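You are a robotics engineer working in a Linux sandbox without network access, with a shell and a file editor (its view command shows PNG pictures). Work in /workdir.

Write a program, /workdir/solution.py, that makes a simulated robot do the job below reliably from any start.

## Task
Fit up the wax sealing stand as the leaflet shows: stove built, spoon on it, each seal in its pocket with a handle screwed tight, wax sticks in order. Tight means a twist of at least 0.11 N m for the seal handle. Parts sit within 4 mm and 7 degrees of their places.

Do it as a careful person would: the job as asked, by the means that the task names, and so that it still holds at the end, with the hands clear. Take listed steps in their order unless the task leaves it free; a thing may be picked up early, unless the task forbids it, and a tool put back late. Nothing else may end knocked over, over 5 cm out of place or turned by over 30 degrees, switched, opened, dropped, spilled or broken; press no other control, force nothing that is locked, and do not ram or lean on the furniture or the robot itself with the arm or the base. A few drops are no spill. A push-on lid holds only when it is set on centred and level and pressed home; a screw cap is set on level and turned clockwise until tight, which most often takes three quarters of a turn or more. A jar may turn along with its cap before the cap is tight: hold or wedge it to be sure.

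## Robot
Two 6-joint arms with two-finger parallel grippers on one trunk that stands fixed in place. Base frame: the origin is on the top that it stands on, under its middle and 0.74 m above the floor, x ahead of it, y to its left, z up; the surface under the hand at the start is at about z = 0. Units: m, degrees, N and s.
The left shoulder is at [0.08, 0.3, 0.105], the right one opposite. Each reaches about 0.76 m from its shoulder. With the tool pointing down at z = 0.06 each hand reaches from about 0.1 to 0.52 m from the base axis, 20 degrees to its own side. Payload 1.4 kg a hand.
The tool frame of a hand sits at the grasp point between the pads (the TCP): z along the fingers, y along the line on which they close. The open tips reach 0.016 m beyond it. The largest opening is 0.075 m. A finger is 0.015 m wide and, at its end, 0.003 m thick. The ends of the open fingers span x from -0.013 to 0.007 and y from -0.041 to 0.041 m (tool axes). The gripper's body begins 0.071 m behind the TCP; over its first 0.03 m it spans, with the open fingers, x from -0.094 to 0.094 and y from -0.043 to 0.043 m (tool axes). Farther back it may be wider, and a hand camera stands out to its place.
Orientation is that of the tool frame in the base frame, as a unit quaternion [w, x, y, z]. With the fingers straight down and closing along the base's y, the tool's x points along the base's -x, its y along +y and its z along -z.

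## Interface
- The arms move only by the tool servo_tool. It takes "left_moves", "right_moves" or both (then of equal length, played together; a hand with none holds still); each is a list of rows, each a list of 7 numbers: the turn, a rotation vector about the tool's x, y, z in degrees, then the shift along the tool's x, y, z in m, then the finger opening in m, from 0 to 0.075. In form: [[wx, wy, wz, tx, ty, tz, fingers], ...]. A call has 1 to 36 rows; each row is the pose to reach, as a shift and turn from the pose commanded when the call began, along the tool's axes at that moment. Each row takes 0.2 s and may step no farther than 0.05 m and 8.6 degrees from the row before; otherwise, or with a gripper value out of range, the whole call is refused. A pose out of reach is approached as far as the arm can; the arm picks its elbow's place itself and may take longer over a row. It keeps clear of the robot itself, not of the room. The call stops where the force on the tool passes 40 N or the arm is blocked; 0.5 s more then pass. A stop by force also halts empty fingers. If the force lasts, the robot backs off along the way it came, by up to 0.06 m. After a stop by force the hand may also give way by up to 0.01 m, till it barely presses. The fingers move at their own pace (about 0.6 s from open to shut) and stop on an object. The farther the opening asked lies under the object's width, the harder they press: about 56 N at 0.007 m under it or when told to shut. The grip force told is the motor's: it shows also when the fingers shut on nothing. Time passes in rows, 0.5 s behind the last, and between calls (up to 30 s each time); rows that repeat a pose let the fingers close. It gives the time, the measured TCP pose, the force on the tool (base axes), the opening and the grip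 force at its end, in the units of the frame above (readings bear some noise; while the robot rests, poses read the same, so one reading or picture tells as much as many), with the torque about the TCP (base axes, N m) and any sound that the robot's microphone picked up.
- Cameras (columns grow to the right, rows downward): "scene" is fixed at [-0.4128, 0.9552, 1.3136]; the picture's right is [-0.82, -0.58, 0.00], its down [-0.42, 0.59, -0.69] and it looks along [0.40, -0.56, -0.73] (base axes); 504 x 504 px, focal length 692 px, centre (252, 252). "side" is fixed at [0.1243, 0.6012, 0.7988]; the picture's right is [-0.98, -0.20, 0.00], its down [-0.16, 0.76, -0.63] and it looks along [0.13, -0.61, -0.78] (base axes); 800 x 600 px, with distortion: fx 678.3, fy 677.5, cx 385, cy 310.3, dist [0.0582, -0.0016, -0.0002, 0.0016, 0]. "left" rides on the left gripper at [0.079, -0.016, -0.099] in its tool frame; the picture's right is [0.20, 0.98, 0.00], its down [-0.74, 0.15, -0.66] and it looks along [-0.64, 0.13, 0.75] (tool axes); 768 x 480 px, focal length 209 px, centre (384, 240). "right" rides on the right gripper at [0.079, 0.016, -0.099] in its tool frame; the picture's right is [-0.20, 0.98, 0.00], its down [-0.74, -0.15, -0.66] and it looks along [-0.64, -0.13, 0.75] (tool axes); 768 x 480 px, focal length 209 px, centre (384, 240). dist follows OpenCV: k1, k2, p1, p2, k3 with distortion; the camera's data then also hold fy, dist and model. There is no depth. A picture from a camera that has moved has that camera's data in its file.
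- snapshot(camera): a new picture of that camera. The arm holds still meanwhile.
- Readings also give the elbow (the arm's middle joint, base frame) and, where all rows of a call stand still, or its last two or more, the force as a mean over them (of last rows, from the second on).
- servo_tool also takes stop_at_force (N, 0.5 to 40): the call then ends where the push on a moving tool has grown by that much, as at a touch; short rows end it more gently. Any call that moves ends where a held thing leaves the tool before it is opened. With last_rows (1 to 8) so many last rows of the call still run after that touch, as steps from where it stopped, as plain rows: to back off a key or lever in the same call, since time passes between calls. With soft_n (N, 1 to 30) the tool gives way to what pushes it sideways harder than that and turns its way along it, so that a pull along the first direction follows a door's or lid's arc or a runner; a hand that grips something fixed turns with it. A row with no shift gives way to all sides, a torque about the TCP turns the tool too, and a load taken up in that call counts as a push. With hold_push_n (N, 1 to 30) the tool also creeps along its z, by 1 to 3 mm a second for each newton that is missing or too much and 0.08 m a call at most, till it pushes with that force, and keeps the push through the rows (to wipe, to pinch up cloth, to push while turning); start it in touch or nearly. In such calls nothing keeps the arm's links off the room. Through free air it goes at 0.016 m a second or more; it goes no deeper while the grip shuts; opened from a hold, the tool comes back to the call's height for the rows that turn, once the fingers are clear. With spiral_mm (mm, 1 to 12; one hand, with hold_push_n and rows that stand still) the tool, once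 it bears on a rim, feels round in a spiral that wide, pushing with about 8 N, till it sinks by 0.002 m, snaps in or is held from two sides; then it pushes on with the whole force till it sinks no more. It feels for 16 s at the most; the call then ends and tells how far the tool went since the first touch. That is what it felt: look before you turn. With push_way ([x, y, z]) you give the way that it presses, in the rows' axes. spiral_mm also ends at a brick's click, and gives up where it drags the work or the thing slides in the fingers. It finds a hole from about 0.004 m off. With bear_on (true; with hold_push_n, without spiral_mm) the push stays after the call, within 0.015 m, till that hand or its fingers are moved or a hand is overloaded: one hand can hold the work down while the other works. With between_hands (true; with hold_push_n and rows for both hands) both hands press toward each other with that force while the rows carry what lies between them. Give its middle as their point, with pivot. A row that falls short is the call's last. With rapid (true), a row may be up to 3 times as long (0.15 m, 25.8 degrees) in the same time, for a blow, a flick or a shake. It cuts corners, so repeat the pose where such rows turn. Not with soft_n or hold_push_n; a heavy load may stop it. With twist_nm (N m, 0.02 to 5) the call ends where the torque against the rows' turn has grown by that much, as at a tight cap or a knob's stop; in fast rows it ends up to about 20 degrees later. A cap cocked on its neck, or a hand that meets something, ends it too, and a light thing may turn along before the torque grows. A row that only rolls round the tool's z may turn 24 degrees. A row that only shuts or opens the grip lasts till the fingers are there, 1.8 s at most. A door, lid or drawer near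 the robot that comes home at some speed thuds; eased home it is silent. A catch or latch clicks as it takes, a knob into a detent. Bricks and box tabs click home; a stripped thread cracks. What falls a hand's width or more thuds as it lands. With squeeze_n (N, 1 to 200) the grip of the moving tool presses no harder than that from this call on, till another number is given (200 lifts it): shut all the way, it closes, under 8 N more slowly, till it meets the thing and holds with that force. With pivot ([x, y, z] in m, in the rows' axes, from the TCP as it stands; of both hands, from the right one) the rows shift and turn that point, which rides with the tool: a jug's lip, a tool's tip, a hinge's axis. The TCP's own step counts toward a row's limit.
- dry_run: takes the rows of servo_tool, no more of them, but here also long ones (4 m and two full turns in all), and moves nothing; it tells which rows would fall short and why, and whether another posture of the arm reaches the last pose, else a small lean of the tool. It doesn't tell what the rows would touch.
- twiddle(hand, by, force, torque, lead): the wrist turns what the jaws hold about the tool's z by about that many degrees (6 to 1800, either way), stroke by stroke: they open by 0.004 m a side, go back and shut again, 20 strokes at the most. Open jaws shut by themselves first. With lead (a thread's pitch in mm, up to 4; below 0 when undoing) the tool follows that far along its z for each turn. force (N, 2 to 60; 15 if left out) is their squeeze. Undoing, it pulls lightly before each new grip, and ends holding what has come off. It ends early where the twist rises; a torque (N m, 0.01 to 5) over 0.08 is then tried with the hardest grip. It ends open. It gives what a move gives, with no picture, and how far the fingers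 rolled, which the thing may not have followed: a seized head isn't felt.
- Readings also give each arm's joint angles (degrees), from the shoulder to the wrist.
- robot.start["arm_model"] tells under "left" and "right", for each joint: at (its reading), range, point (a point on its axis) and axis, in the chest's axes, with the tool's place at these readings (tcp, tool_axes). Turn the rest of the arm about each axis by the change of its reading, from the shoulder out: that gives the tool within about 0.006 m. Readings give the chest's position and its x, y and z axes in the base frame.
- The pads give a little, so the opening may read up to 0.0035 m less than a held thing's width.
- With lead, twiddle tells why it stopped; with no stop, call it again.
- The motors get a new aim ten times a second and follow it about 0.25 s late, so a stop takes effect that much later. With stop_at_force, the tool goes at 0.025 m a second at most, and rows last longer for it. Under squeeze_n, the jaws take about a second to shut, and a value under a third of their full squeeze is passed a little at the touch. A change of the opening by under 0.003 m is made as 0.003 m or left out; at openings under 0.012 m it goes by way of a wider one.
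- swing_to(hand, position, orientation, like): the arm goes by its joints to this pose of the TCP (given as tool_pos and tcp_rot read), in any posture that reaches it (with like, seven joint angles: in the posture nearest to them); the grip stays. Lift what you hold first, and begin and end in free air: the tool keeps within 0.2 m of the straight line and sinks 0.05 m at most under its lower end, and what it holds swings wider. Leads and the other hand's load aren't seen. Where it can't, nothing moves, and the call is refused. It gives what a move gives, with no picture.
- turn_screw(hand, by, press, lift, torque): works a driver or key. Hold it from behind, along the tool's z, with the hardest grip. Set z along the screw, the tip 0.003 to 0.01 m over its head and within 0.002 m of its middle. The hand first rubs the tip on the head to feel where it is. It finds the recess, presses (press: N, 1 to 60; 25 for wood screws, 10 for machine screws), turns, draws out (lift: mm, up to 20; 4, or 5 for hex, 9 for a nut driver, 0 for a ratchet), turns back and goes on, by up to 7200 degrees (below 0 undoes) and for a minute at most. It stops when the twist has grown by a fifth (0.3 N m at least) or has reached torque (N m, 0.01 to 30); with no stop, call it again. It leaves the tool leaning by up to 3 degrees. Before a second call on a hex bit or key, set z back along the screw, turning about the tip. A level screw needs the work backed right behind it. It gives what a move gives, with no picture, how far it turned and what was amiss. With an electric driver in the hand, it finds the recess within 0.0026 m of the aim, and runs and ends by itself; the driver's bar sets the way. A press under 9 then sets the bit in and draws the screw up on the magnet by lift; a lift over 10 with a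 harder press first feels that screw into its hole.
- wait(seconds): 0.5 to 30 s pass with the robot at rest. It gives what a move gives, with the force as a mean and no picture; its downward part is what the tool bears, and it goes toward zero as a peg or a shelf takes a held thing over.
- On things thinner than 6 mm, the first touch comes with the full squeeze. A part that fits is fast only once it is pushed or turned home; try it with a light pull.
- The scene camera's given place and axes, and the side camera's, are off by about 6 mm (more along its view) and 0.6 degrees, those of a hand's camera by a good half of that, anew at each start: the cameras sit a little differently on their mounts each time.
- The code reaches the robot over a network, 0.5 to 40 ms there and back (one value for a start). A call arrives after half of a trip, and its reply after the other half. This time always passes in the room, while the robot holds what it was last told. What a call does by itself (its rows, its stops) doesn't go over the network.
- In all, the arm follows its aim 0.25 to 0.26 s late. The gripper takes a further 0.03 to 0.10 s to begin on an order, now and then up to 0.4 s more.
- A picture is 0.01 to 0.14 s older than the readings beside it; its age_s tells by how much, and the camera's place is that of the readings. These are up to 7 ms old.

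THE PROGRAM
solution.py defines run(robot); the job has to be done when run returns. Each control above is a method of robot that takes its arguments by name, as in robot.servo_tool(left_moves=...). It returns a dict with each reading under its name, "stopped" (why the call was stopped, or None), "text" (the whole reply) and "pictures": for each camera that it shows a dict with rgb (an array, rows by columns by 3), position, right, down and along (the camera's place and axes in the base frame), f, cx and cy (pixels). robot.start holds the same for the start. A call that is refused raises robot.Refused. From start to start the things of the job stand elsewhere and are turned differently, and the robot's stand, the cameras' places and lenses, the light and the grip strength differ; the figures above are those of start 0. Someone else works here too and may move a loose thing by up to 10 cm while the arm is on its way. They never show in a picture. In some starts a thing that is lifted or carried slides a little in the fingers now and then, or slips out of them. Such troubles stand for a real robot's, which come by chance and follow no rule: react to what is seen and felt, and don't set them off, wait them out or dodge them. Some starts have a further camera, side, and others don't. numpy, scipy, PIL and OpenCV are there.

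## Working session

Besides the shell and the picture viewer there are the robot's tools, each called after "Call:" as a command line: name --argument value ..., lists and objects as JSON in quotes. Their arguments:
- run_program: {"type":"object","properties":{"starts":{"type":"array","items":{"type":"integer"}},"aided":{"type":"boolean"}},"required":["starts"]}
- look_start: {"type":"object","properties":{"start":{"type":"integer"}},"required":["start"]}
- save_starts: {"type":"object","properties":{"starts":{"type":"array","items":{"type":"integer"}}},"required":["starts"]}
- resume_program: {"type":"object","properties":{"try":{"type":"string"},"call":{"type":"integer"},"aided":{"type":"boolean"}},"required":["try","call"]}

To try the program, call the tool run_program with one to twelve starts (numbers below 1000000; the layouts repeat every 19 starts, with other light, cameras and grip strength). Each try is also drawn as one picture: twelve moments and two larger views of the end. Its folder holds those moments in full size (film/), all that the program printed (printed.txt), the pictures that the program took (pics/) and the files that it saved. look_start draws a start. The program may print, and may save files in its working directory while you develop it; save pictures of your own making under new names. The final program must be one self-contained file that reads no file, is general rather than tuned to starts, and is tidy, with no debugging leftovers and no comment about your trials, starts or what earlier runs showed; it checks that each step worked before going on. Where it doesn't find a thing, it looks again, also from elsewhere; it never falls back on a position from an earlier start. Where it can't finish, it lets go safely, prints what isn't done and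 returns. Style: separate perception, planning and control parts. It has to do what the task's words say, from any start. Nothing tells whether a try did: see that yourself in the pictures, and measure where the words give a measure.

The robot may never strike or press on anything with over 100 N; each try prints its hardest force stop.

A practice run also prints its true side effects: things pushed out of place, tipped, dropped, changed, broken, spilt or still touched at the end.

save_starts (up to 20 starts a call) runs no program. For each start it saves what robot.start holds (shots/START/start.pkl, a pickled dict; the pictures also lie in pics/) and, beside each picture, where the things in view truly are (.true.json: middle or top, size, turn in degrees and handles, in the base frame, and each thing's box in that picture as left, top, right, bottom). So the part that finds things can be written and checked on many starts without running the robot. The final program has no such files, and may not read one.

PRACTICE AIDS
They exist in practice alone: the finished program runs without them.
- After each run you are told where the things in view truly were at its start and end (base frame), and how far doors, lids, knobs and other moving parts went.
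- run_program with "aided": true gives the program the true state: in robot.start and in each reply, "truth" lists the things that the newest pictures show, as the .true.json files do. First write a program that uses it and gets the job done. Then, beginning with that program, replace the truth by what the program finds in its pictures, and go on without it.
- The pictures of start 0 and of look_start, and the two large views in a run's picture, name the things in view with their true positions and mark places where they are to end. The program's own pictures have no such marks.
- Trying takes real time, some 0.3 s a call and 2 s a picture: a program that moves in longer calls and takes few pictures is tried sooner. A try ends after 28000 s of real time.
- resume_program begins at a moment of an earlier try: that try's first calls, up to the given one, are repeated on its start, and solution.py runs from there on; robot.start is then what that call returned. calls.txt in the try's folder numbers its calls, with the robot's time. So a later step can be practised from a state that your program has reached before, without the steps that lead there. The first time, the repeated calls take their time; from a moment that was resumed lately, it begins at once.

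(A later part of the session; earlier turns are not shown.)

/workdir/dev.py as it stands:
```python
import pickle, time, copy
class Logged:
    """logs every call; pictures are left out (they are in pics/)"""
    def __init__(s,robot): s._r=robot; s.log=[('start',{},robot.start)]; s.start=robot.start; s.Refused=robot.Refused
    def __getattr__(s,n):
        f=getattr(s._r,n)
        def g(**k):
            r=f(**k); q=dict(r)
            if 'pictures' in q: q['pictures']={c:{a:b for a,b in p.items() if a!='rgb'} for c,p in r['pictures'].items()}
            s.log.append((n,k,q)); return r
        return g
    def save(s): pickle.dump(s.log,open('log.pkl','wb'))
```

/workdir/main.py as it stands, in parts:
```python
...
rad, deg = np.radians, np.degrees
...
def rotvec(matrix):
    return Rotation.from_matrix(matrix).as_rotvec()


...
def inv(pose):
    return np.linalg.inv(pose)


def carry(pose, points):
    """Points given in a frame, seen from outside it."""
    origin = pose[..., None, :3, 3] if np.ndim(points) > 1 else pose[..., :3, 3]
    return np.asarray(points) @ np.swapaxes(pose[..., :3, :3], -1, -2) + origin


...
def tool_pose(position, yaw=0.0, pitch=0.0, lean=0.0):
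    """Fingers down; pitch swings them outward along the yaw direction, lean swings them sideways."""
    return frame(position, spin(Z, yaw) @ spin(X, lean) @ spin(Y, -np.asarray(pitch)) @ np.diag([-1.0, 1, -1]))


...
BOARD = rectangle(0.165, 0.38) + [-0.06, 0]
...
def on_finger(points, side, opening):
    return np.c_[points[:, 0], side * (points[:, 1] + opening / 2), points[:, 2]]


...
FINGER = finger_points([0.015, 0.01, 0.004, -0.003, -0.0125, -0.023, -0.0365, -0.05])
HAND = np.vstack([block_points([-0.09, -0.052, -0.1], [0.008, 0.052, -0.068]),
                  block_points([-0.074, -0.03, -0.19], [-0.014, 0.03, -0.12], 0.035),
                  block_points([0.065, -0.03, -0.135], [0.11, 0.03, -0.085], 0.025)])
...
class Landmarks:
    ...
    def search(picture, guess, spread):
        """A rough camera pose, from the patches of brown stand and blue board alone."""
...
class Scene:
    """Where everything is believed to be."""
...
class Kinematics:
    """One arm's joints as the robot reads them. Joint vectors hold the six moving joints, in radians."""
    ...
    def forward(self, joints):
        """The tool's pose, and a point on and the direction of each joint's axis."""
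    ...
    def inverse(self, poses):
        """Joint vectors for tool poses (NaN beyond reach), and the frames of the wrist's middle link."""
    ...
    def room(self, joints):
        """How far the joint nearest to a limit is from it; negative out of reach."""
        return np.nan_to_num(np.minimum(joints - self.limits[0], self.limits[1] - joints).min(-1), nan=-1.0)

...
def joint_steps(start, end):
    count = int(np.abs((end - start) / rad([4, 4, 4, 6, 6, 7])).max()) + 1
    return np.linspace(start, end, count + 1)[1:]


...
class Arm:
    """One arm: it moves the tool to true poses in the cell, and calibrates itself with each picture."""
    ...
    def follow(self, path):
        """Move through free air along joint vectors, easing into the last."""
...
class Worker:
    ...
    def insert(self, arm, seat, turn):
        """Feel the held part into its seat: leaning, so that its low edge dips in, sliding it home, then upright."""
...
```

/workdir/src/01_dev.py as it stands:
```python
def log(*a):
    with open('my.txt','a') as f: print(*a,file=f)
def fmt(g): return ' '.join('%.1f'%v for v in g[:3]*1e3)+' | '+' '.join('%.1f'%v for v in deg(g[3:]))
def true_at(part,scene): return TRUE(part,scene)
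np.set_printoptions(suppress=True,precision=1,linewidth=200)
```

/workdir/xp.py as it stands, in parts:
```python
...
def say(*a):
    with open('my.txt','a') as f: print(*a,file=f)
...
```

```bash
cd /workdir
cp solution.py tmp/exp_aided.py; cat > solution.py <<'E'
import sys; sys.path.insert(0,'/workdir')
from xp import *
@wrapped
def run(robot):
    sc=Scene();rng=np.random.default_rng(0);out=[]
    arms=[Arm(robot,h,sc) for h in('left','right')]
    for a in arms: a.follow(joint_steps(a.joints,rad([0,-5,85,75,90,0])))
    for a in arms:
        K=a.kinematics;n=0;sg=np.sign(K.base[1])
        while n<200:
            az=sg*rad(rng.uniform(-100,30));r=rng.uniform(.05,.3) if n%4 else rng.uniform(.2,.35);z=rng.uniform(.0,.1) if n%3 else rng.uniform(.05,.25)
            if n%4==0: az=sg*rad(rng.uniform(-100,-65))
            q=K.inverse(tool_pose(np.r_[K.base+r*np.array([np.cos(az),np.sin(az)]),z],az+rad(rng.uniform(-115,115)),rad(rng.uniform(-30,45)),rad(rng.uniform(-20,20))))[0]
            if K.room(q)<rad(2) or (q[2]<rad(120) and n%4): continue
            n+=1;m=q.copy();m[1:4]=rad([0,85,70]);path=np.vstack([np.linspace(a.aim,m,9)[1:],np.linspace(m,q,29)[1:]])
            rows=inv(K.forward(a.aim)[0])@K.forward(path)[0];rows=np.c_[deg(rotvec(rows[:,:3,:3])),rows[:,:3,3],np.full(36,.075 if n%2 else .03)]
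            try: r=robot.dry_run(**{a.side+'_moves':rows.tolist()});out.append((a.side,path,rows[0,6],r['text']))
            except robot.Refused as e: say(e)
    pickle.dump(out,open('probe.pkl','wb'));say({k:v for k,v in r.items()})
E
```

```text
(no output)
```

Call:
run_program --starts '[0]' --aided true

```text
start 0: the program ran to its end; ended at 16 s after 402 calls; force stops 0; side effects: none; picture: runs/014_start0/film.png
truly, at the start (base frame, m): tea light middle [0.249, 0.32, 0.016], turned -78.0 degrees; stove leg middle [0.327, 0.19, 0.044], turned -90.0 degrees; stove leg middle [0.372, 0.19, 0.044], turned -90.0 degrees; stove leg middle [0.417, 0.19, 0.044], turned -90.0 degrees; stove plate middle [0.158, 0.071, 0.013], turned -123.0 degrees; melting spoon middle [0.125, -0.116, 0.011], turned -111.0 degrees; square seal middle [0.294, -0.182, 0.023], turned 8.0 degrees; hexagon seal middle [0.448, -0.206, 0.023], turned 130.0 degrees; oval seal middle [0.285, -0.228, 0.023], turned 86.0 degrees; sealing wax stick middle [0.372, 0.255, 0.054], turned -90.0 degrees; sealing wax stick middle [0.417, 0.255, 0.054], turned -90.0 degrees; sealing wax stick middle [0.327, 0.255, 0.054], turned -90.0 degrees; seal handle middle [0.424, -0.344, 0.02], turned 30.0 degrees; seal handle middle [0.47, -0.294, 0.016], turned -48.0 degrees; seal handle middle [0.265, -0.371, 0.02], turned -54.0 degrees; sealing stand middle [0.357, -0.01, 0.051], turned -90.0 degrees
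truly, at the end (base frame, m): tea light middle [0.249, 0.32, 0.016], turned -78.0 degrees; stove leg middle [0.327, 0.19, 0.044], turned -90.0 degrees; stove leg middle [0.372, 0.19, 0.044], turned -90.0 degrees; stove leg middle [0.417, 0.19, 0.044], turned -90.0 degrees; stove plate middle [0.158, 0.071, 0.013], turned -123.0 degrees; melting spoon middle [0.125, -0.116, 0.011], turned -111.0 degrees; square seal middle [0.294, -0.182, 0.023], turned 8.0 degrees; hexagon seal middle [0.448, -0.206, 0.023], turned 130.0 degrees; oval seal middle [0.285, -0.228, 0.023], turned 86.0 degrees; sealing wax stick middle [0.372, 0.255, 0.054], turned -90.0 degrees; sealing wax stick middle [0.417, 0.255, 0.054], turned -90.0 degrees; sealing wax stick middle [0.327, 0.255, 0.054], turned -90.0 degrees; seal handle middle [0.424, -0.344, 0.02], turned 30.0 degrees; seal handle middle [0.47, -0.294, 0.016], turned -48.0 degrees; seal handle middle [0.265, -0.371, 0.02], turned -54.0 degrees; sealing stand middle [0.357, -0.01, 0.051], turned -90.0 degrees
```

```bash
cd /workdir; cut -c1-600 runs/014_start0/my.txt | tail -3; python - <<'E'
import pickle,collections,re
P=pickle.load(open('runs/014_start0/probe.pkl','rb'))
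c=collections.Counter(re.sub(r'[\d.]+','#',p[3])[:230] for p in P)
for k,v in c.most_common(7): print(v,k)
E
```

```text
{'stopped': None, 'text': 'every row is in reach', 'every row is in reach': '', 'truth': [{'name': 'tea light', 'centre': [0.249, 0.32, 0.016], 'size': [0.038, 0.038, 0.014], 'yaw': -78.0, 'tilt': 0, 'foot_top_z': [0.009, 0.024]}, {'name': 'stove leg', 'centre': [0.327, 0.19, 0.044], 'size': [0.008, 0.008, 0.069], 'yaw': -90.0, 'tilt': 0, 'foot_top_z': [0.009, 0.078]}, {'name': 'stove leg', 'centre': [0.372, 0.19, 0.044], 'size': [0.008, 0.008, 0.069], 'yaw': -90.0, 'tilt': 0, 'foot_top_z': [0.009, 0.078]}, {'name': 'stove leg', 'centre': [0.417, 0.19, 0.044], 'size': [0.008, 0.008, 0.069], 'y
231 every row is in reach
9 left hand would fall short: row #, #, #, #, #, #, #, #, #, #, #, #, #, #, #, #, #, #, #, #, #, #, #, #, #, #, #, #, # (row #: the arm would meet the robot's body; short by # m and # degrees; no clear posture reaches the last pose 
8 left hand would fall short: row #, #, #, #, #, #, # (row #: the arm would meet the robot's body; short by # m and # degrees; no clear posture reaches the last pose from here)
8 right hand would fall short: row #, #, #, #, #, #, #, #, #, #, #, #, #, #, #, #, #, #, #, #, #, #, #, #, #, #, #, #, # (row #: the arm would meet the robot's body; short by # m and # degrees; no clear posture reaches the last pose
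7 left hand would fall short: row #, #, #, #, #, #, #, # (row #: the arm would meet the robot's body; short by # m and # degrees; no clear posture reaches the last pose from here)
6 right hand would fall short: row #, #, #, #, #, #, #, #, #, #, #, #, #, #, #, #, #, #, #, #, #, #, #, #, #, #, #, #, #, # (row #: the arm would meet the robot's body; short by # m and # degrees; no clear posture reaches the last p
6 right hand would fall short: row #, #, # (row #: the arm would meet the robot's body; short by # m and # degrees; no clear posture reaches the last pose from here)
```

```bash
cd /workdir; cat > tmp/sc.py <<'E'
import pickle,re,sys
sys.path.insert(0,'/workdir')
from main import *
from scipy.optimize import minimize
np.set_printoptions(suppress=True,precision=3,linewidth=200)
P=pickle.load(open('runs/014_start0/probe.pkl','rb'));s=pickle.load(open('shots/0/start.pkl','rb'))
K={h:Kinematics(s['arm_model'][h],s['chest position']) for h in('left','right')}
D=[]
for h,path,op,t in P:
    m=re.search(r'row (\d+)[,\d ]*\(row \d+: ([^;]*)',t)
    if m and 'body' not in m.group(2): continue
    k=int(m.group(1))-1 if m else 36
    if k<9: continue
    if k<36: D.append((h,path[k],op,1));D.append((h,path[k-1],op,0))
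    else: D.append((h,path[-1],op,0))
print(len(D),sum(d[3] for d in D),K['left'].forward(rad([0,0,90,90,90,0]))[1])
# hand in the frames of base column (J1), upper arm, chest
rows=[]
for h,q,op,hit in D:
    T,pts,ax=K[h].forward(q);H=carry(T,np.vstack([HAND,on_finger(FINGER,1,op),on_finger(FINGER,-1,op)]))
    rows.append((H,pts,hit,q,T,h))
pickle.dump(rows,open('tmp/sc.pkl','wb'))
def seg(H,a,b):
    t=np.clip((H-a)@(b-a)/((b-a)@(b-a)),0,1);return np.linalg.norm(H-a-t[:,None]*(b-a),axis=1)
out=[]
for H,pts,hit,q,T,h in rows:
    if not hit: continue
    b=np.r_[pts[0][:2],0];d=[seg(H,b,b+.07*Z),seg(H,pts[1],pts[2]),seg(H,np.zeros(3),.06*Z)]
    out.append(([x.min() for x in d],[x.argmin() for x in d],deg(q),carry(inv(T),H[d[int(np.argmin([x.min() for x in d]))].argmin()])))
for o in sorted(out,key=lambda o:min(o[0]))[::6]: print((np.array(o[0])*1e3).round(),o[2].round(),(o[3]*1e3).round())
E
python tmp/sc.py
```

```text
495 132 [[0.06  0.3   0.064]
 [0.08  0.3   0.105]
 [0.08  0.3   0.369]
 [0.325 0.3   0.429]
 [0.364 0.3   0.355]
 [0.325 0.3   0.32 ]]
[ 66.   5. 274.] [-11. -21. 136.  81.  73.   2.] [ 110.   30. -102.]
[ 97.  10. 321.] [  0. -24. 134.  73. 106.  -1.] [110.  30. -85.]
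[ 81.  14. 277.] [ 28. -36. 137.  68. 104.  -9.] [110.  30. -85.]
[ 95.  18. 204.] [ 98. -47. 131.  76. 113.   6.] [110. -10. -85.]
[ 50.  22. 222.] [ 36.  -4. 139.  74.  95.  24.] [ 88. -30. -85.]
[ 73.  25. 190.] [ 41. -46. 134.  63.  60. -24.] [110. -30. -85.]
[ 78.  30. 158.] [ 79. -49. 133.  62.  79. -12.] [110. -30. -85.]
[ 66.  33. 154.] [ 70. -23. 137.  52. 106.  -0.] [110.  30. -85.]
[ 83.  36. 252.] [ 36. -42. 135.  78.  96. -22.] [ 88.  30. -85.]
[ 72.  37. 169.] [ 79. -49. 137.  61.  86. -25.] [110.  30. -85.]
[298. 191.  40.] [ 91.  33.  78.  81.  85. -53.] [-19. -42.  -3.]
[184. 161.  42.] [ 84.  -3. 126.  21.  79. -16.] [  8. -48. -23.]
[ 72.  44. 221.] [ 18. -34. 142.  80.  51. -84.] [  8. -52. -68.]
[ 73.  47. 158.] [ 67. -46. 147.  59.  83.  32.] [ 65. -30. -85.]
[ 67.  48. 360.] [-52. -24. 150.  62.  59. -83.] [  8.  52. -84.]
[ 84.  53. 318.] [-66. -15. 142.  65.  76.  27.] [ 65.  30. -85.]
[ 90.  55. 214.] [ 36. -27. 140.  71.  74. -71.] [  8. -52. -68.]
[ 95.  60. 115.] [ 74. -24. 137.  83. 123. 105.] [  8.  52. -68.]
[ 86.  64. 300.] [-33. -26. 130.  84. 101.  65.] [ 8. 20. -3.]
[ 96.  70. 135.] [ 80. -23. 138.  64.  95. -39.] [  8. -60. -50.]
[238. 209.  99.] [ 82.  -9. 114.  56. 110.  75.] [110.  10. -85.]
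[244. 203. 123.] [104.  -2. 107.  70. 115. -75.] [-90.  -0. -68.]
```

```bash
cd /workdir; ls; wc -l src/*; cat build.sh
```

```text
__pycache__
ana1.py
ana2.py
ba.py
ba_run.py
build.sh
dev.py
errm.py
errm2.py
fing.py
fing2.py
fixd.py
kin.py
loc0.py
loc_run.py
main.py
mkds.py
orth.py
pics
replay.py
runs
shots
shp.py
solution.py
src
start0
t1.py
tmp
tools_cam.py
tools_mont.py
xp.py
  126 src/00_head.py
    5 src/01_dev.py
   73 src/05_solid.py
  223 src/10_things.py
  249 src/20_picture.py
   55 src/30_fit.py
   39 src/35_scene.py
  127 src/40_kin.py
  185 src/45_plan.py
  174 src/60_arm.py
  194 src/70_skills.py
   66 src/80_job.py
 1516 total
#!/bin/sh
cd /workdir; cat src/[0-9]*.py > main.py
```

```bash
cd /workdir; cat src/00_head.py src/01_dev.py src/05_solid.py src/10_things.py
```

```text
"""Fit up the wax sealing stand as its leaflet shows.

All poses are 4x4 matrices in the cell frame: the origin lies on the table under the middle of the stand, x points
away from the robot, z up. Every hand-camera picture is located in that frame from the stand's edges and the board's
grid, which also calibrates the arms.

Parts of this file: geometry, the things of the job, perception, planning, control, the job's steps.
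"""
import itertools
from dataclasses import dataclass, field

import cv2
import numpy as np
from scipy.linalg import block_diag
from scipy.spatial.transform import Rotation

# ======================================================================================================== geometry

X, Y, Z = np.eye(3)
rad, deg = np.radians, np.degrees


def unit(v):
    return v / (np.linalg.norm(v, axis=-1, keepdims=True) + 1e-12)


def wrap(angle, period=2 * np.pi):
    return (angle + period / 2) % period - period / 2


def rot(vector):
    """Rotation matrices of one or many rotation vectors."""
    vector = np.asarray(vector, float)
    if vector.ndim == 1:
        return cv2.Rodrigues(vector)[0]
    angle, cross = np.linalg.norm(vector, axis=-1)[..., None, None], np.cross(np.eye(3), unit(vector)[..., None, :])
    return np.eye(3) + np.sin(angle) * cross + (1 - np.cos(angle)) * cross @ cross


def spin(axis, angle):
    return rot(np.multiply.outer(angle, axis))


def rotvec(matrix):
    return Rotation.from_matrix(matrix).as_rotvec()


def frame(position=(0, 0, 0), rotation=np.eye(3)):
    position, rotation = np.asarray(position, float), np.asarray(rotation, float)
    pose = np.zeros(np.broadcast_shapes(position.shape[:-1], rotation.shape[:-2]) + (4, 4))
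    pose[..., :3, :3], pose[..., :3, 3], pose[..., 3, 3] = rotation, position, 1
    return pose


def level_frame(x, y, yaw):
    return frame((x, y, 0), spin(Z, yaw))


def inv(pose):
    return np.linalg.inv(pose)


def carry(pose, points):
    """Points given in a frame, seen from outside it."""
    origin = pose[..., None, :3, 3] if np.ndim(points) > 1 else pose[..., :3, 3]
    return np.asarray(points) @ np.swapaxes(pose[..., :3, :3], -1, -2) + origin


def shifted(pose, offset):
    return frame(pose[..., :3, 3] + offset, pose[..., :3, :3])


def turned(pose, vector, about):
    return frame(about, rot(vector)) @ frame(-np.asarray(about)) @ pose


def nudged(pose, step):
    """The pose shifted by step[:3] and turned about its own origin by step[3:], both in outer axes."""
    return frame(pose[..., :3, 3] + step[:3], rot(step[3:]) @ pose[..., :3, :3])


def gap(pose, origin):
    """The step that nudges origin to pose."""
    return np.r_[pose[:3, 3] - origin[:3, 3], rotvec(pose[:3, :3] @ origin[:3, :3].T)]


def tool_pose(position, yaw=0.0, pitch=0.0, lean=0.0):
    """Fingers down; pitch swings them outward along the yaw direction, lean swings them sideways."""
    return frame(position, spin(Z, yaw) @ spin(X, lean) @ spin(Y, -np.asarray(pitch)) @ np.diag([-1.0, 1, -1]))


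def heading(vector):
    return np.arctan2(vector[..., 1], vector[..., 0])


def angle_between(a, b):
    return np.arccos(np.clip(np.sum(unit(a) * unit(b), axis=-1), -1, 1))


def ring(a, b=None, count=24, start=0.0):
    """Corners of a polygon on an ellipse, anticlockwise."""
    t = start + np.arange(count) * 2 * np.pi / count
    return np.c_[a * np.cos(t), (b or a) * np.sin(t)]


def rectangle(a, b=None):
    return np.array([[1, 1], [-1, 1], [-1, -1], [1, -1]]) * [a, b or a]


def at_height(corners, z):
    return np.c_[corners, np.full(len(corners), z)]


def along_edges(corners, step, closed=True, margin=0.0):
    """Points on a polyline's edges, about a step apart, and the directions there."""
    corners = np.asarray(corners, float)
    points, directions = [], []
    for a, b in zip(corners, np.roll(corners, -1, 0) if closed else corners[1:]):
        direction = unit(b - a)
        a, b = a + margin * direction, b - margin * direction
        count = max(1, round(np.linalg.norm(b - a) / step))
        points.append(a + np.outer((np.arange(count) + 0.5) / count, b - a))
        directions.append(np.tile(direction, (count, 1)))
    return np.vstack(points), np.vstack(directions)


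def log(*a):
    with open('my.txt','a') as f: print(*a,file=f)
def fmt(g): return ' '.join('%.1f'%v for v in g[:3]*1e3)+' | '+' '.join('%.1f'%v for v in deg(g[3:]))
def true_at(part,scene): return TRUE(part,scene)
np.set_printoptions(suppress=True,precision=1,linewidth=200)
class Solid:
    """A stack of rings with equal corner counts, bottom to top; each pair of rings spans a convex piece."""

    def __init__(self, rings, colour=None, marks=()):
        """Marks are further outlines on the top (+1) or bottom (-1) face, as (corners, face)."""
        self.rings, self.colour = np.array(rings, float), colour
        low, high = self.rings[:-1], self.rings[1:]
        sides = unit(np.cross(np.roll(high, -1, 1) - low, high - np.roll(low, -1, 1)))
        top = unit(np.cross(high[-1], np.roll(high[-1], -1, 0)).sum(0))
        normals = np.concatenate([sides, np.broadcast_to([top, -top], (len(sides), 2, 3))], 1)
        anchors = np.concatenate([low, high[:, :1], low[:, :1]], 1)
        self.planes = np.concatenate([normals, np.sum(normals * anchors, -1, keepdims=True)], -1)
        faces = np.concatenate([np.broadcast_to(-top, sides[:1].shape), sides, np.broadcast_to(top, sides[:1].shape)])
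        edges = [(self.rings, np.roll(self.rings, -1, 1), faces[:-1], faces[1:]), (low, high, np.roll(sides, 1, 1), sides)]
        edges += [(corners, np.roll(corners, -1, 0), np.tile(face * top, (len(corners), 1)), 0 * corners)
                  for corners, face in marks]
        self.edges = np.concatenate([np.stack(group, -2).reshape(-1, 4, 3) for group in edges])

    def crosses(self, points, eye):
        """Whether the lines from points to an eye pass through this solid."""
        heights = points @ self.planes[..., :3].reshape(-1, 3).T - self.planes[..., 3].ravel() + 3e-4
        rates = (eye - points) @ self.planes[..., :3].reshape(-1, 3).T
        shares = (-heights / np.where(rates == 0, 1e-12, rates)).reshape(len(points), *self.planes.shape[:2])
        leaving = rates.reshape(shares.shape) >= 0
        first, last = np.where(leaving, 0, shares).max(-1), np.where(leaving, shares, 1).min(-1)
        return (np.maximum(first, 0) < np.minimum(last, 1)).any(-1)

    def distance(self, points):
        """How far points are from this solid, at least; negative inside."""
        heights = points @ self.planes[..., :3].reshape(-1, 3).T - self.planes[..., 3].ravel()
        return heights.reshape(len(points), *self.planes.shape[:2]).max(-1).min(-1)


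def prism(corners, bottom, top, colour=None, marks=()):
    return Solid([at_height(corners, bottom), at_height(corners, top)], colour, marks)


def lathe(profile, colour=None, marks=(), count=20, pose=np.eye(4)):
    """A solid of revolution from pairs of height and radius."""
    return Solid([carry(pose, at_height(ring(radius, count=count), z)) for z, radius in profile], colour, marks)


class Shape:
    """Solids that move as one, with points sampled on their edges."""

    def __init__(self, *solids):
        self.solids = solids
        self.corners = np.vstack([solid.rings.reshape(-1, 3) for solid in solids])
        starts, ends, left, right = np.concatenate([solid.edges for solid in solids]).swapaxes(0, 1)
        lengths = np.linalg.norm(ends - starts, axis=1)
        counts = np.ceil(lengths / 0.003).astype(int)
        edge = np.repeat(np.arange(len(counts)), counts)
        shares = np.concatenate([(np.arange(count) + 0.5) / count for count in counts])
        self.points = starts[edge] + (ends - starts)[edge] * shares[:, None]
        self.directions, self.left, self.right = unit(ends - starts)[edge], left[edge], right[edge]
        self.sharp = np.sum(self.left * self.right, 1) < 0.65

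    def crosses(self, points, eye):
        return np.any([solid.crosses(points, eye) for solid in self.solids], 0)

    def distance(self, points):
        return np.min([solid.distance(points) for solid in self.solids], 0)

    def outline(self, eye):
        """The edge points that show from an eye, and the edges' directions."""
        sights = eye - self.points
        left, right = np.sum(self.left * sights, 1) > 0, np.sum(self.right * sights, 1) > 0
        shown = (left != right) | (left & right & self.sharp)
        shown &= np.abs(np.sum(unit(sights) * self.directions, 1)) < 0.93
        shown[shown] = ~self.crosses(self.points[shown], eye)
        return self.points[shown], self.directions[shown]


# =========================================================================================== the things of the job

STAND_AHEAD = np.array([0.38, 0.0])  # in the robot's frame: where the search for the stand begins
BOARD_TOP, STAND_TOP, RACK_TOP = 0.009, 0.039, 0.025
BOARD = rectangle(0.165, 0.38) + [-0.06, 0]
STAND = rectangle(0.068, 0.14)
GRID = 0.02
STOVE = np.array([0.025, 0.04])
TRIPOD = ring(0.0265, count=3, start=rad(-90))
STICK_HOLES = {'red': np.array([-0.044, 0.112]), 'green': np.array([-0.044, 0.072]), 'blue': np.array([-0.044, 0.032])}
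POCKETS = {'square': np.array([0.036, -0.04]), 'hexagon': np.array([0.036, -0.106]), 'oval': np.array([-0.032, -0.073])}
SEAL_FACES = {'square': rectangle(0.011), 'hexagon': ring(0.0145, count=6, start=rad(30)), 'oval': ring(0.01, 0.0165, 20)}
OPENINGS = ([ring(0.0195) + STOVE] + [1.03 * SEAL_FACES[name] + POCKETS[name] for name in POCKETS]
            + [ring(0.0042, count=8) + STOVE + hole for hole in TRIPOD]
            + [rectangle(0.0058) + hole for hole in STICK_HOLES.values()])
RACK_XS, LEG_RACK_Y, STICK_RACK_Y = (-0.03, 0.015, 0.06), 0.2, 0.265
LYING = frame(rotation=spin(Y, np.pi / 2))

STAND_SHAPE = Shape(prism(STAND, BOARD_TOP, STAND_TOP),
                    prism(ring(0.003, count=8) + [0.025, 0.12], STAND_TOP, 0.077),
                    prism(rectangle(0.011, 0.003) + [0.025, 0.12], 0.077, 0.083),
                    *[prism(rectangle(0.002, 0.003) + [x, 0.12], 0.083, 0.093) for x in (0.016, 0.034)])
BOARD_SHAPE = Shape(prism(BOARD, 0, BOARD_TOP), prism(rectangle(0.015, 0.008) + [-0.145, 0.1], BOARD_TOP, 0.015),
                    *[prism(rectangle(0.058, 0.013) + [0.015, y], BOARD_TOP, RACK_TOP) for y in (LEG_RACK_Y, STICK_RACK_Y)],
                    *[prism(ring(0.003, count=6) + [x, -0.27], BOARD_TOP, 0.016) for x in (-0.06, 0, 0.06)])
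LEAFLET_SHAPE = Shape(Solid([at_height(rectangle(0.002, 0.21) + [0.126 + 0.189 * share, 0], 0.265 * share)
                             for share in np.linspace(0, 1, 40)]))
ROBOT_SHAPE = Shape(prism(ring(0.06, count=12), 0, 0.07), prism(ring(0.03, count=8), 0, 0.5),
                    *[prism(rectangle(0.045, 0.1) + [0.06, y], 0, 0.02) for y in (-0.3, 0.3)],
                    *[prism(ring(0.06, count=8) + [0.065, y], 0, 0.15) for y in (-0.3, 0.3)])

FULL_OPENING = 0.075
# A fingertip's outline as the hand camera sees it, and the finger's hull: tool x, distance outward of the pad, tool z.
FINGER_OUTLINE = 1e-3 * np.array([[-22.6, -0.4, -6.9], [-3.5, -0.9, 13.9], [6.5, -0.5, 14.9], [7.5, 1.7, 14.2],
                                  [7.6, 6.4, -12.5], [7.7, 16.3, -36.5]])
FINGER_HULLS = [1e-3 * np.array([[-3.5, 0, 14.5], [7.5, 0, 14.8], [7.5, 1.8, 14.4], [7.6, 6.4, -12.5], [7.6, 0, -12.5],
                                 [-27, 0, -12.5]]),
                1e-3 * np.array([[7.6, 6.4, -12.5], [7.6, 0, -12.5], [-27, 0, -12.5], [8, 0, -66], [8, 30, -66],
                                 [-70, 0, -66], [-70, 30, -66]])]


def on_finger(points, side, opening):
    return np.c_[points[:, 0], side * (points[:, 1] + opening / 2), points[:, 2]]


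def finger_points(depths):
    """Points on a finger's pad and on its back, at depths along the tool's z."""
    knots = [-0.066, -0.0365, -0.0125, 0.015]
    points = []
    for z in depths:
        rear, thick = np.interp(z, knots, [-0.07, -0.047, -0.027, -0.0035]), np.interp(z, knots, [0.03, 0.0163, 0.0064, 0.002])
        points += [(x, w, z) for x in np.linspace(rear, 0.0076, int((0.0076 - rear) / 0.007) + 2) for w in (0, thick)]
    return np.array(points)


def block_points(low, high, step=0.02):
    axes = [np.linspace(a, b, int((b - a) / step) + 2) for a, b in zip(low, high)]
    points = np.array(list(itertools.product(*axes)))
    return points[((points == low) | (points == high)).any(1)]


FINGER = finger_points([0.015, 0.01, 0.004, -0.003, -0.0125, -0.023, -0.0365, -0.05])
HAND = np.vstack([block_points([-0.09, -0.052, -0.1], [0.008, 0.052, -0.068]),
                  block_points([-0.074, -0.03, -0.19], [-0.014, 0.03, -0.12], 0.035),
                  block_points([0.065, -0.03, -0.135], [0.11, 0.03, -0.085], 0.025)])
WRIST = block_points([-0.03, -0.03, -0.03], [0.08, 0.03, 0.1], 0.04)


@dataclass
class Grasps:
    tools: np.ndarray  # tool poses in the part's frame
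    widths: np.ndarray
    costs: np.ndarray

    def __add__(self, other):
        return Grasps(*(np.concatenate(pair) for pair in zip(vars(self).values(), vars(other).values())))

    def __getitem__(self, index):
        return Grasps(self.tools[index], self.widths[index], self.costs[index])


def pinches(places, width, reach, rise, pitches=range(-20, 41, 10), cost=0.0):
    """Grasps at places whose y is the closing line and whose z is up. The fingertips come down to reach under a place,
    and the pads bear up to rise over it."""
    pad = finger_points(np.linspace(0.015, -0.03, 46))[::2]
    tools = []
    for pitch in rad(pitches):
        points = carry(tool_pose((0, 0, 0), 0, pitch), pad)
        bearing = points[points[:, 2] <= points[:, 2].min() + reach + rise]
        tools.append(tool_pose((-bearing[:, 0].mean(), 0, -reach - points[:, 2].min()), 0, pitch))
    tools = (np.reshape(places, (-1, 1, 4, 4)) @ np.array(tools)).reshape(-1, 4, 4)
    return Grasps(tools, np.full(len(tools), width), np.full(len(tools), cost))


def turns(count, start=0.0):
    return frame(rotation=spin(Z, start + np.arange(count) * 2 * np.pi / count))


def raised(z):
    return frame((0, 0, z))


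def sideways(count, start=0.0):
    """Places on a part that lies on its side, either way round."""
    return turns(count, start)[:, None] @ inv(LYING) @ turns(2)


@dataclass(eq=False)
class Kind:
    """A kind of part. Its frame lies at the middle of its foot, as it stands in the finished stand."""
    name: str
    shape: Shape
    symmetry: np.ndarray  # turns that leave it looking the same
    grasps: Grasps
    rests: list           # its poses on level ground, the usual one first
    squeeze: float = 40

    @property
    def middle(self):
        return (self.shape.corners.min(0) + self.shape.corners.max(0)) / 2


def resting(shape, *tilts):
    """Poses on the ground z = 0 with the middle over the origin, for turns given as rotation vectors in degrees."""
    middle, rotations = (shape.corners.min(0) + shape.corners.max(0)) / 2, rot(rad(tilts))
    return [frame(np.r_[-(turn @ middle)[:2], -(shape.corners @ turn[2]).min()], turn) for turn in rotations]


def tea_light():
    shape = Shape(lathe([(0, 0.019), (0.0148, 0.019)], 'white', count=28))
    return Kind('tea light', shape, turns(24), pinches(raised(0.01) @ turns(24), 0.038, 0.004, 0.004),
                resting(shape, (0, 0, 0)), 15)


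def stove_leg():
    shape = Shape(lathe([(0, 0.004), (0.061, 0.004)], 'brass', count=12),
                  lathe([(0.061, 0.0023), (0.065, 0.002), (0.069, 0.0005)], 'brass', count=8))
    grasps = (pinches(raised(0.05) @ turns(24), 0.008, 0.01, 0.01, range(0, 41, 10))
              + pinches(raised(0.048) @ sideways(24), 0.008, 0.0032, 0.002, range(-40, 1, 10), 0.5))
    return Kind('stove leg', shape, turns(24), grasps, resting(shape, (0, 90, 0)))


def stove_plate():
    corners = np.vstack([corner + 0.0077 * ring(1, count=12, start=heading(corner) - rad(60))[:5] for corner in TRIPOD])
    holes = [ring(0.0132)] + [ring(0.0027, count=8) + corner for corner in TRIPOD]
    shape = Shape(prism(corners, 0, 0.008, 'black', [(at_height(hole, 0.008), 1) for hole in holes]))
    across = turns(3)[:, None] @ frame((0, -0.0066, 0.004)) @ turns(2)
    return Kind('stove plate', shape, turns(3), pinches(across, 0.055, 0.0032, 0.004, range(-10, 31, 10)),
                resting(shape, (0, 0, 0)))


def seal(name, count, width, start, tip_over):
    shape = Shape(prism(SEAL_FACES[name], 0, 0.018, 'brass'), lathe([(0.018, 0.003), (0.027, 0.003)], 'brass', count=10))
    grasps = (pinches(raised(0.014) @ turns(count, start), width, 0.004, 0.004)
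              + pinches(raised(0.023) @ turns(24), 0.006, 0.004, 0.004, range(-10, 31, 10), 0.6))
    return Kind(f'{name} seal', shape, turns(count), grasps, resting(shape, (0, 0, 0), tip_over))


def seal_handle():
    profile = [(14, 7), (18, 6.3), (26, 6.9), (36, 8.9), (46, 11.7), (55, 12.9), (62, 11.9), (67.5, 9), (70.7, 4)]
    shape = Shape(lathe([(0, 0.008), (0.014, 0.008)], 'brass', [(at_height(ring(0.004, count=10), 0), -1)], 16),
                  lathe(1e-3 * np.array(profile), 'maroon', count=16))
    grasps = (pinches(raised(0.055) @ turns(24), 0.026, 0.008, 0.004, range(0, 41, 10))
              + pinches(raised(0.055) @ sideways(24), 0.026, 0.008, 0.004, range(-40, 41, 10)))
    return Kind('seal handle', shape, turns(24), grasps, resting(shape, (0, 84, 0)))


def melting_spoon():
    shape = Shape(lathe([(0, 0.004), (0.006, 0.0086), (0.012, 0.0107)], 'copper'),
                  lathe([(0.012, 0.017), (0.0135, 0.017)], 'copper', [(at_height(ring(0.0114), 0.0135), 1)]),
                  prism(rectangle(0.015, 0.0025) + [0.03, 0], 0.012, 0.0135, 'copper'),
                  lathe([(0.045, 0.0048), (0.048, 0.006), (0.098, 0.006), (0.102, 0.0036)], 'beech', count=12,
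                        pose=raised(0.0117) @ LYING))
    along = frame([(x, 0, 0.0117) for x in (0.056, 0.064)])[:, None, None]
    rolls = frame(rotation=spin(X, rad(np.arange(-40, 41, 10))))[:, None]
    return Kind('melting spoon', shape, turns(1), pinches(along @ rolls @ turns(2), 0.012, 0.005, 0.002),
                resting(shape, (0, 3.4, 0)))


def wax_stick(colour):
    shape = Shape(prism(rectangle(0.0053), 0, 0.09, colour))
    grasps = (pinches(raised(0.076) @ turns(4), 0.011, 0.01, 0.01, range(0, 41, 10))
              + pinches(raised(0.07) @ sideways(4), 0.011, 0.0045, 0.003, range(-40, 1, 10), 0.5))
    return Kind(f'{colour} wax stick', shape, turns(4), grasps, resting(shape, (0, 90, 0)), 25)


TEA_LIGHT, LEG, PLATE, HANDLE, SPOON = tea_light(), stove_leg(), stove_plate(), seal_handle(), melting_spoon()
SEALS = {'square': seal('square', 4, 0.022, 0, (0, 90, 0)), 'hexagon': seal('hexagon', 6, 0.025, rad(30), (0, 90, 0)),
         'oval': seal('oval', 2, 0.02, rad(90), (0, 90, 0))}
STICKS = {colour: wax_stick(colour) for colour in STICK_HOLES}


@dataclass(eq=False)
class Part:
    kind: Kind
    pose: np.ndarray = None  # in the cell; None while it is held or lost
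    seated: bool = False     # then its pose is in the stand's frame


@dataclass(eq=False)
class Seat:
    """A part's place in the stand's frame, and the way into it."""
    pose: np.ndarray
    depth: float       # how far the part sinks from the first touch on
    tilt: float = 0.0  # the lean at which its leading edge is slid home; negative where it goes over a stud
    leads: tuple = tuple(range(0, 360, 30))  # the directions in which it can be slid, in degrees


def sunk(place, depth, tilt, *leads):
    return Seat(frame((*place, STAND_TOP - depth)), depth, rad(tilt), *leads)


DIAGONALS = (45, 135, 225, 315)
LIGHT_SEAT = sunk(STOVE, 0.004, 5)
LEG_SEATS = [sunk(STOVE + hole, 0.0195, 10) for hole in TRIPOD]
PLATE_SEAT = Seat(frame((*STOVE, 0.0805)), 0.008)
SEAL_SEATS = {name: sunk(POCKETS[name], 0.0075, 8, leads)
              for name, leads in [('square', DIAGONALS), ('hexagon', range(30, 360, 60)), ('oval', (90, 270))]}
HANDLE_TIGHT, THREAD, PITCH = 0.018, 0.004, 0.001  # over the seal's foot; the length to be screwed down; per turn
SPOON_SEAT = Seat(frame((*STOVE, 0.0768), spin(Z, np.pi / 2)), 0.012)
STICK_SEATS = {colour: sunk(hole, 0.0195, 8, DIAGONALS) for colour, hole in STICK_HOLES.items()}
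```

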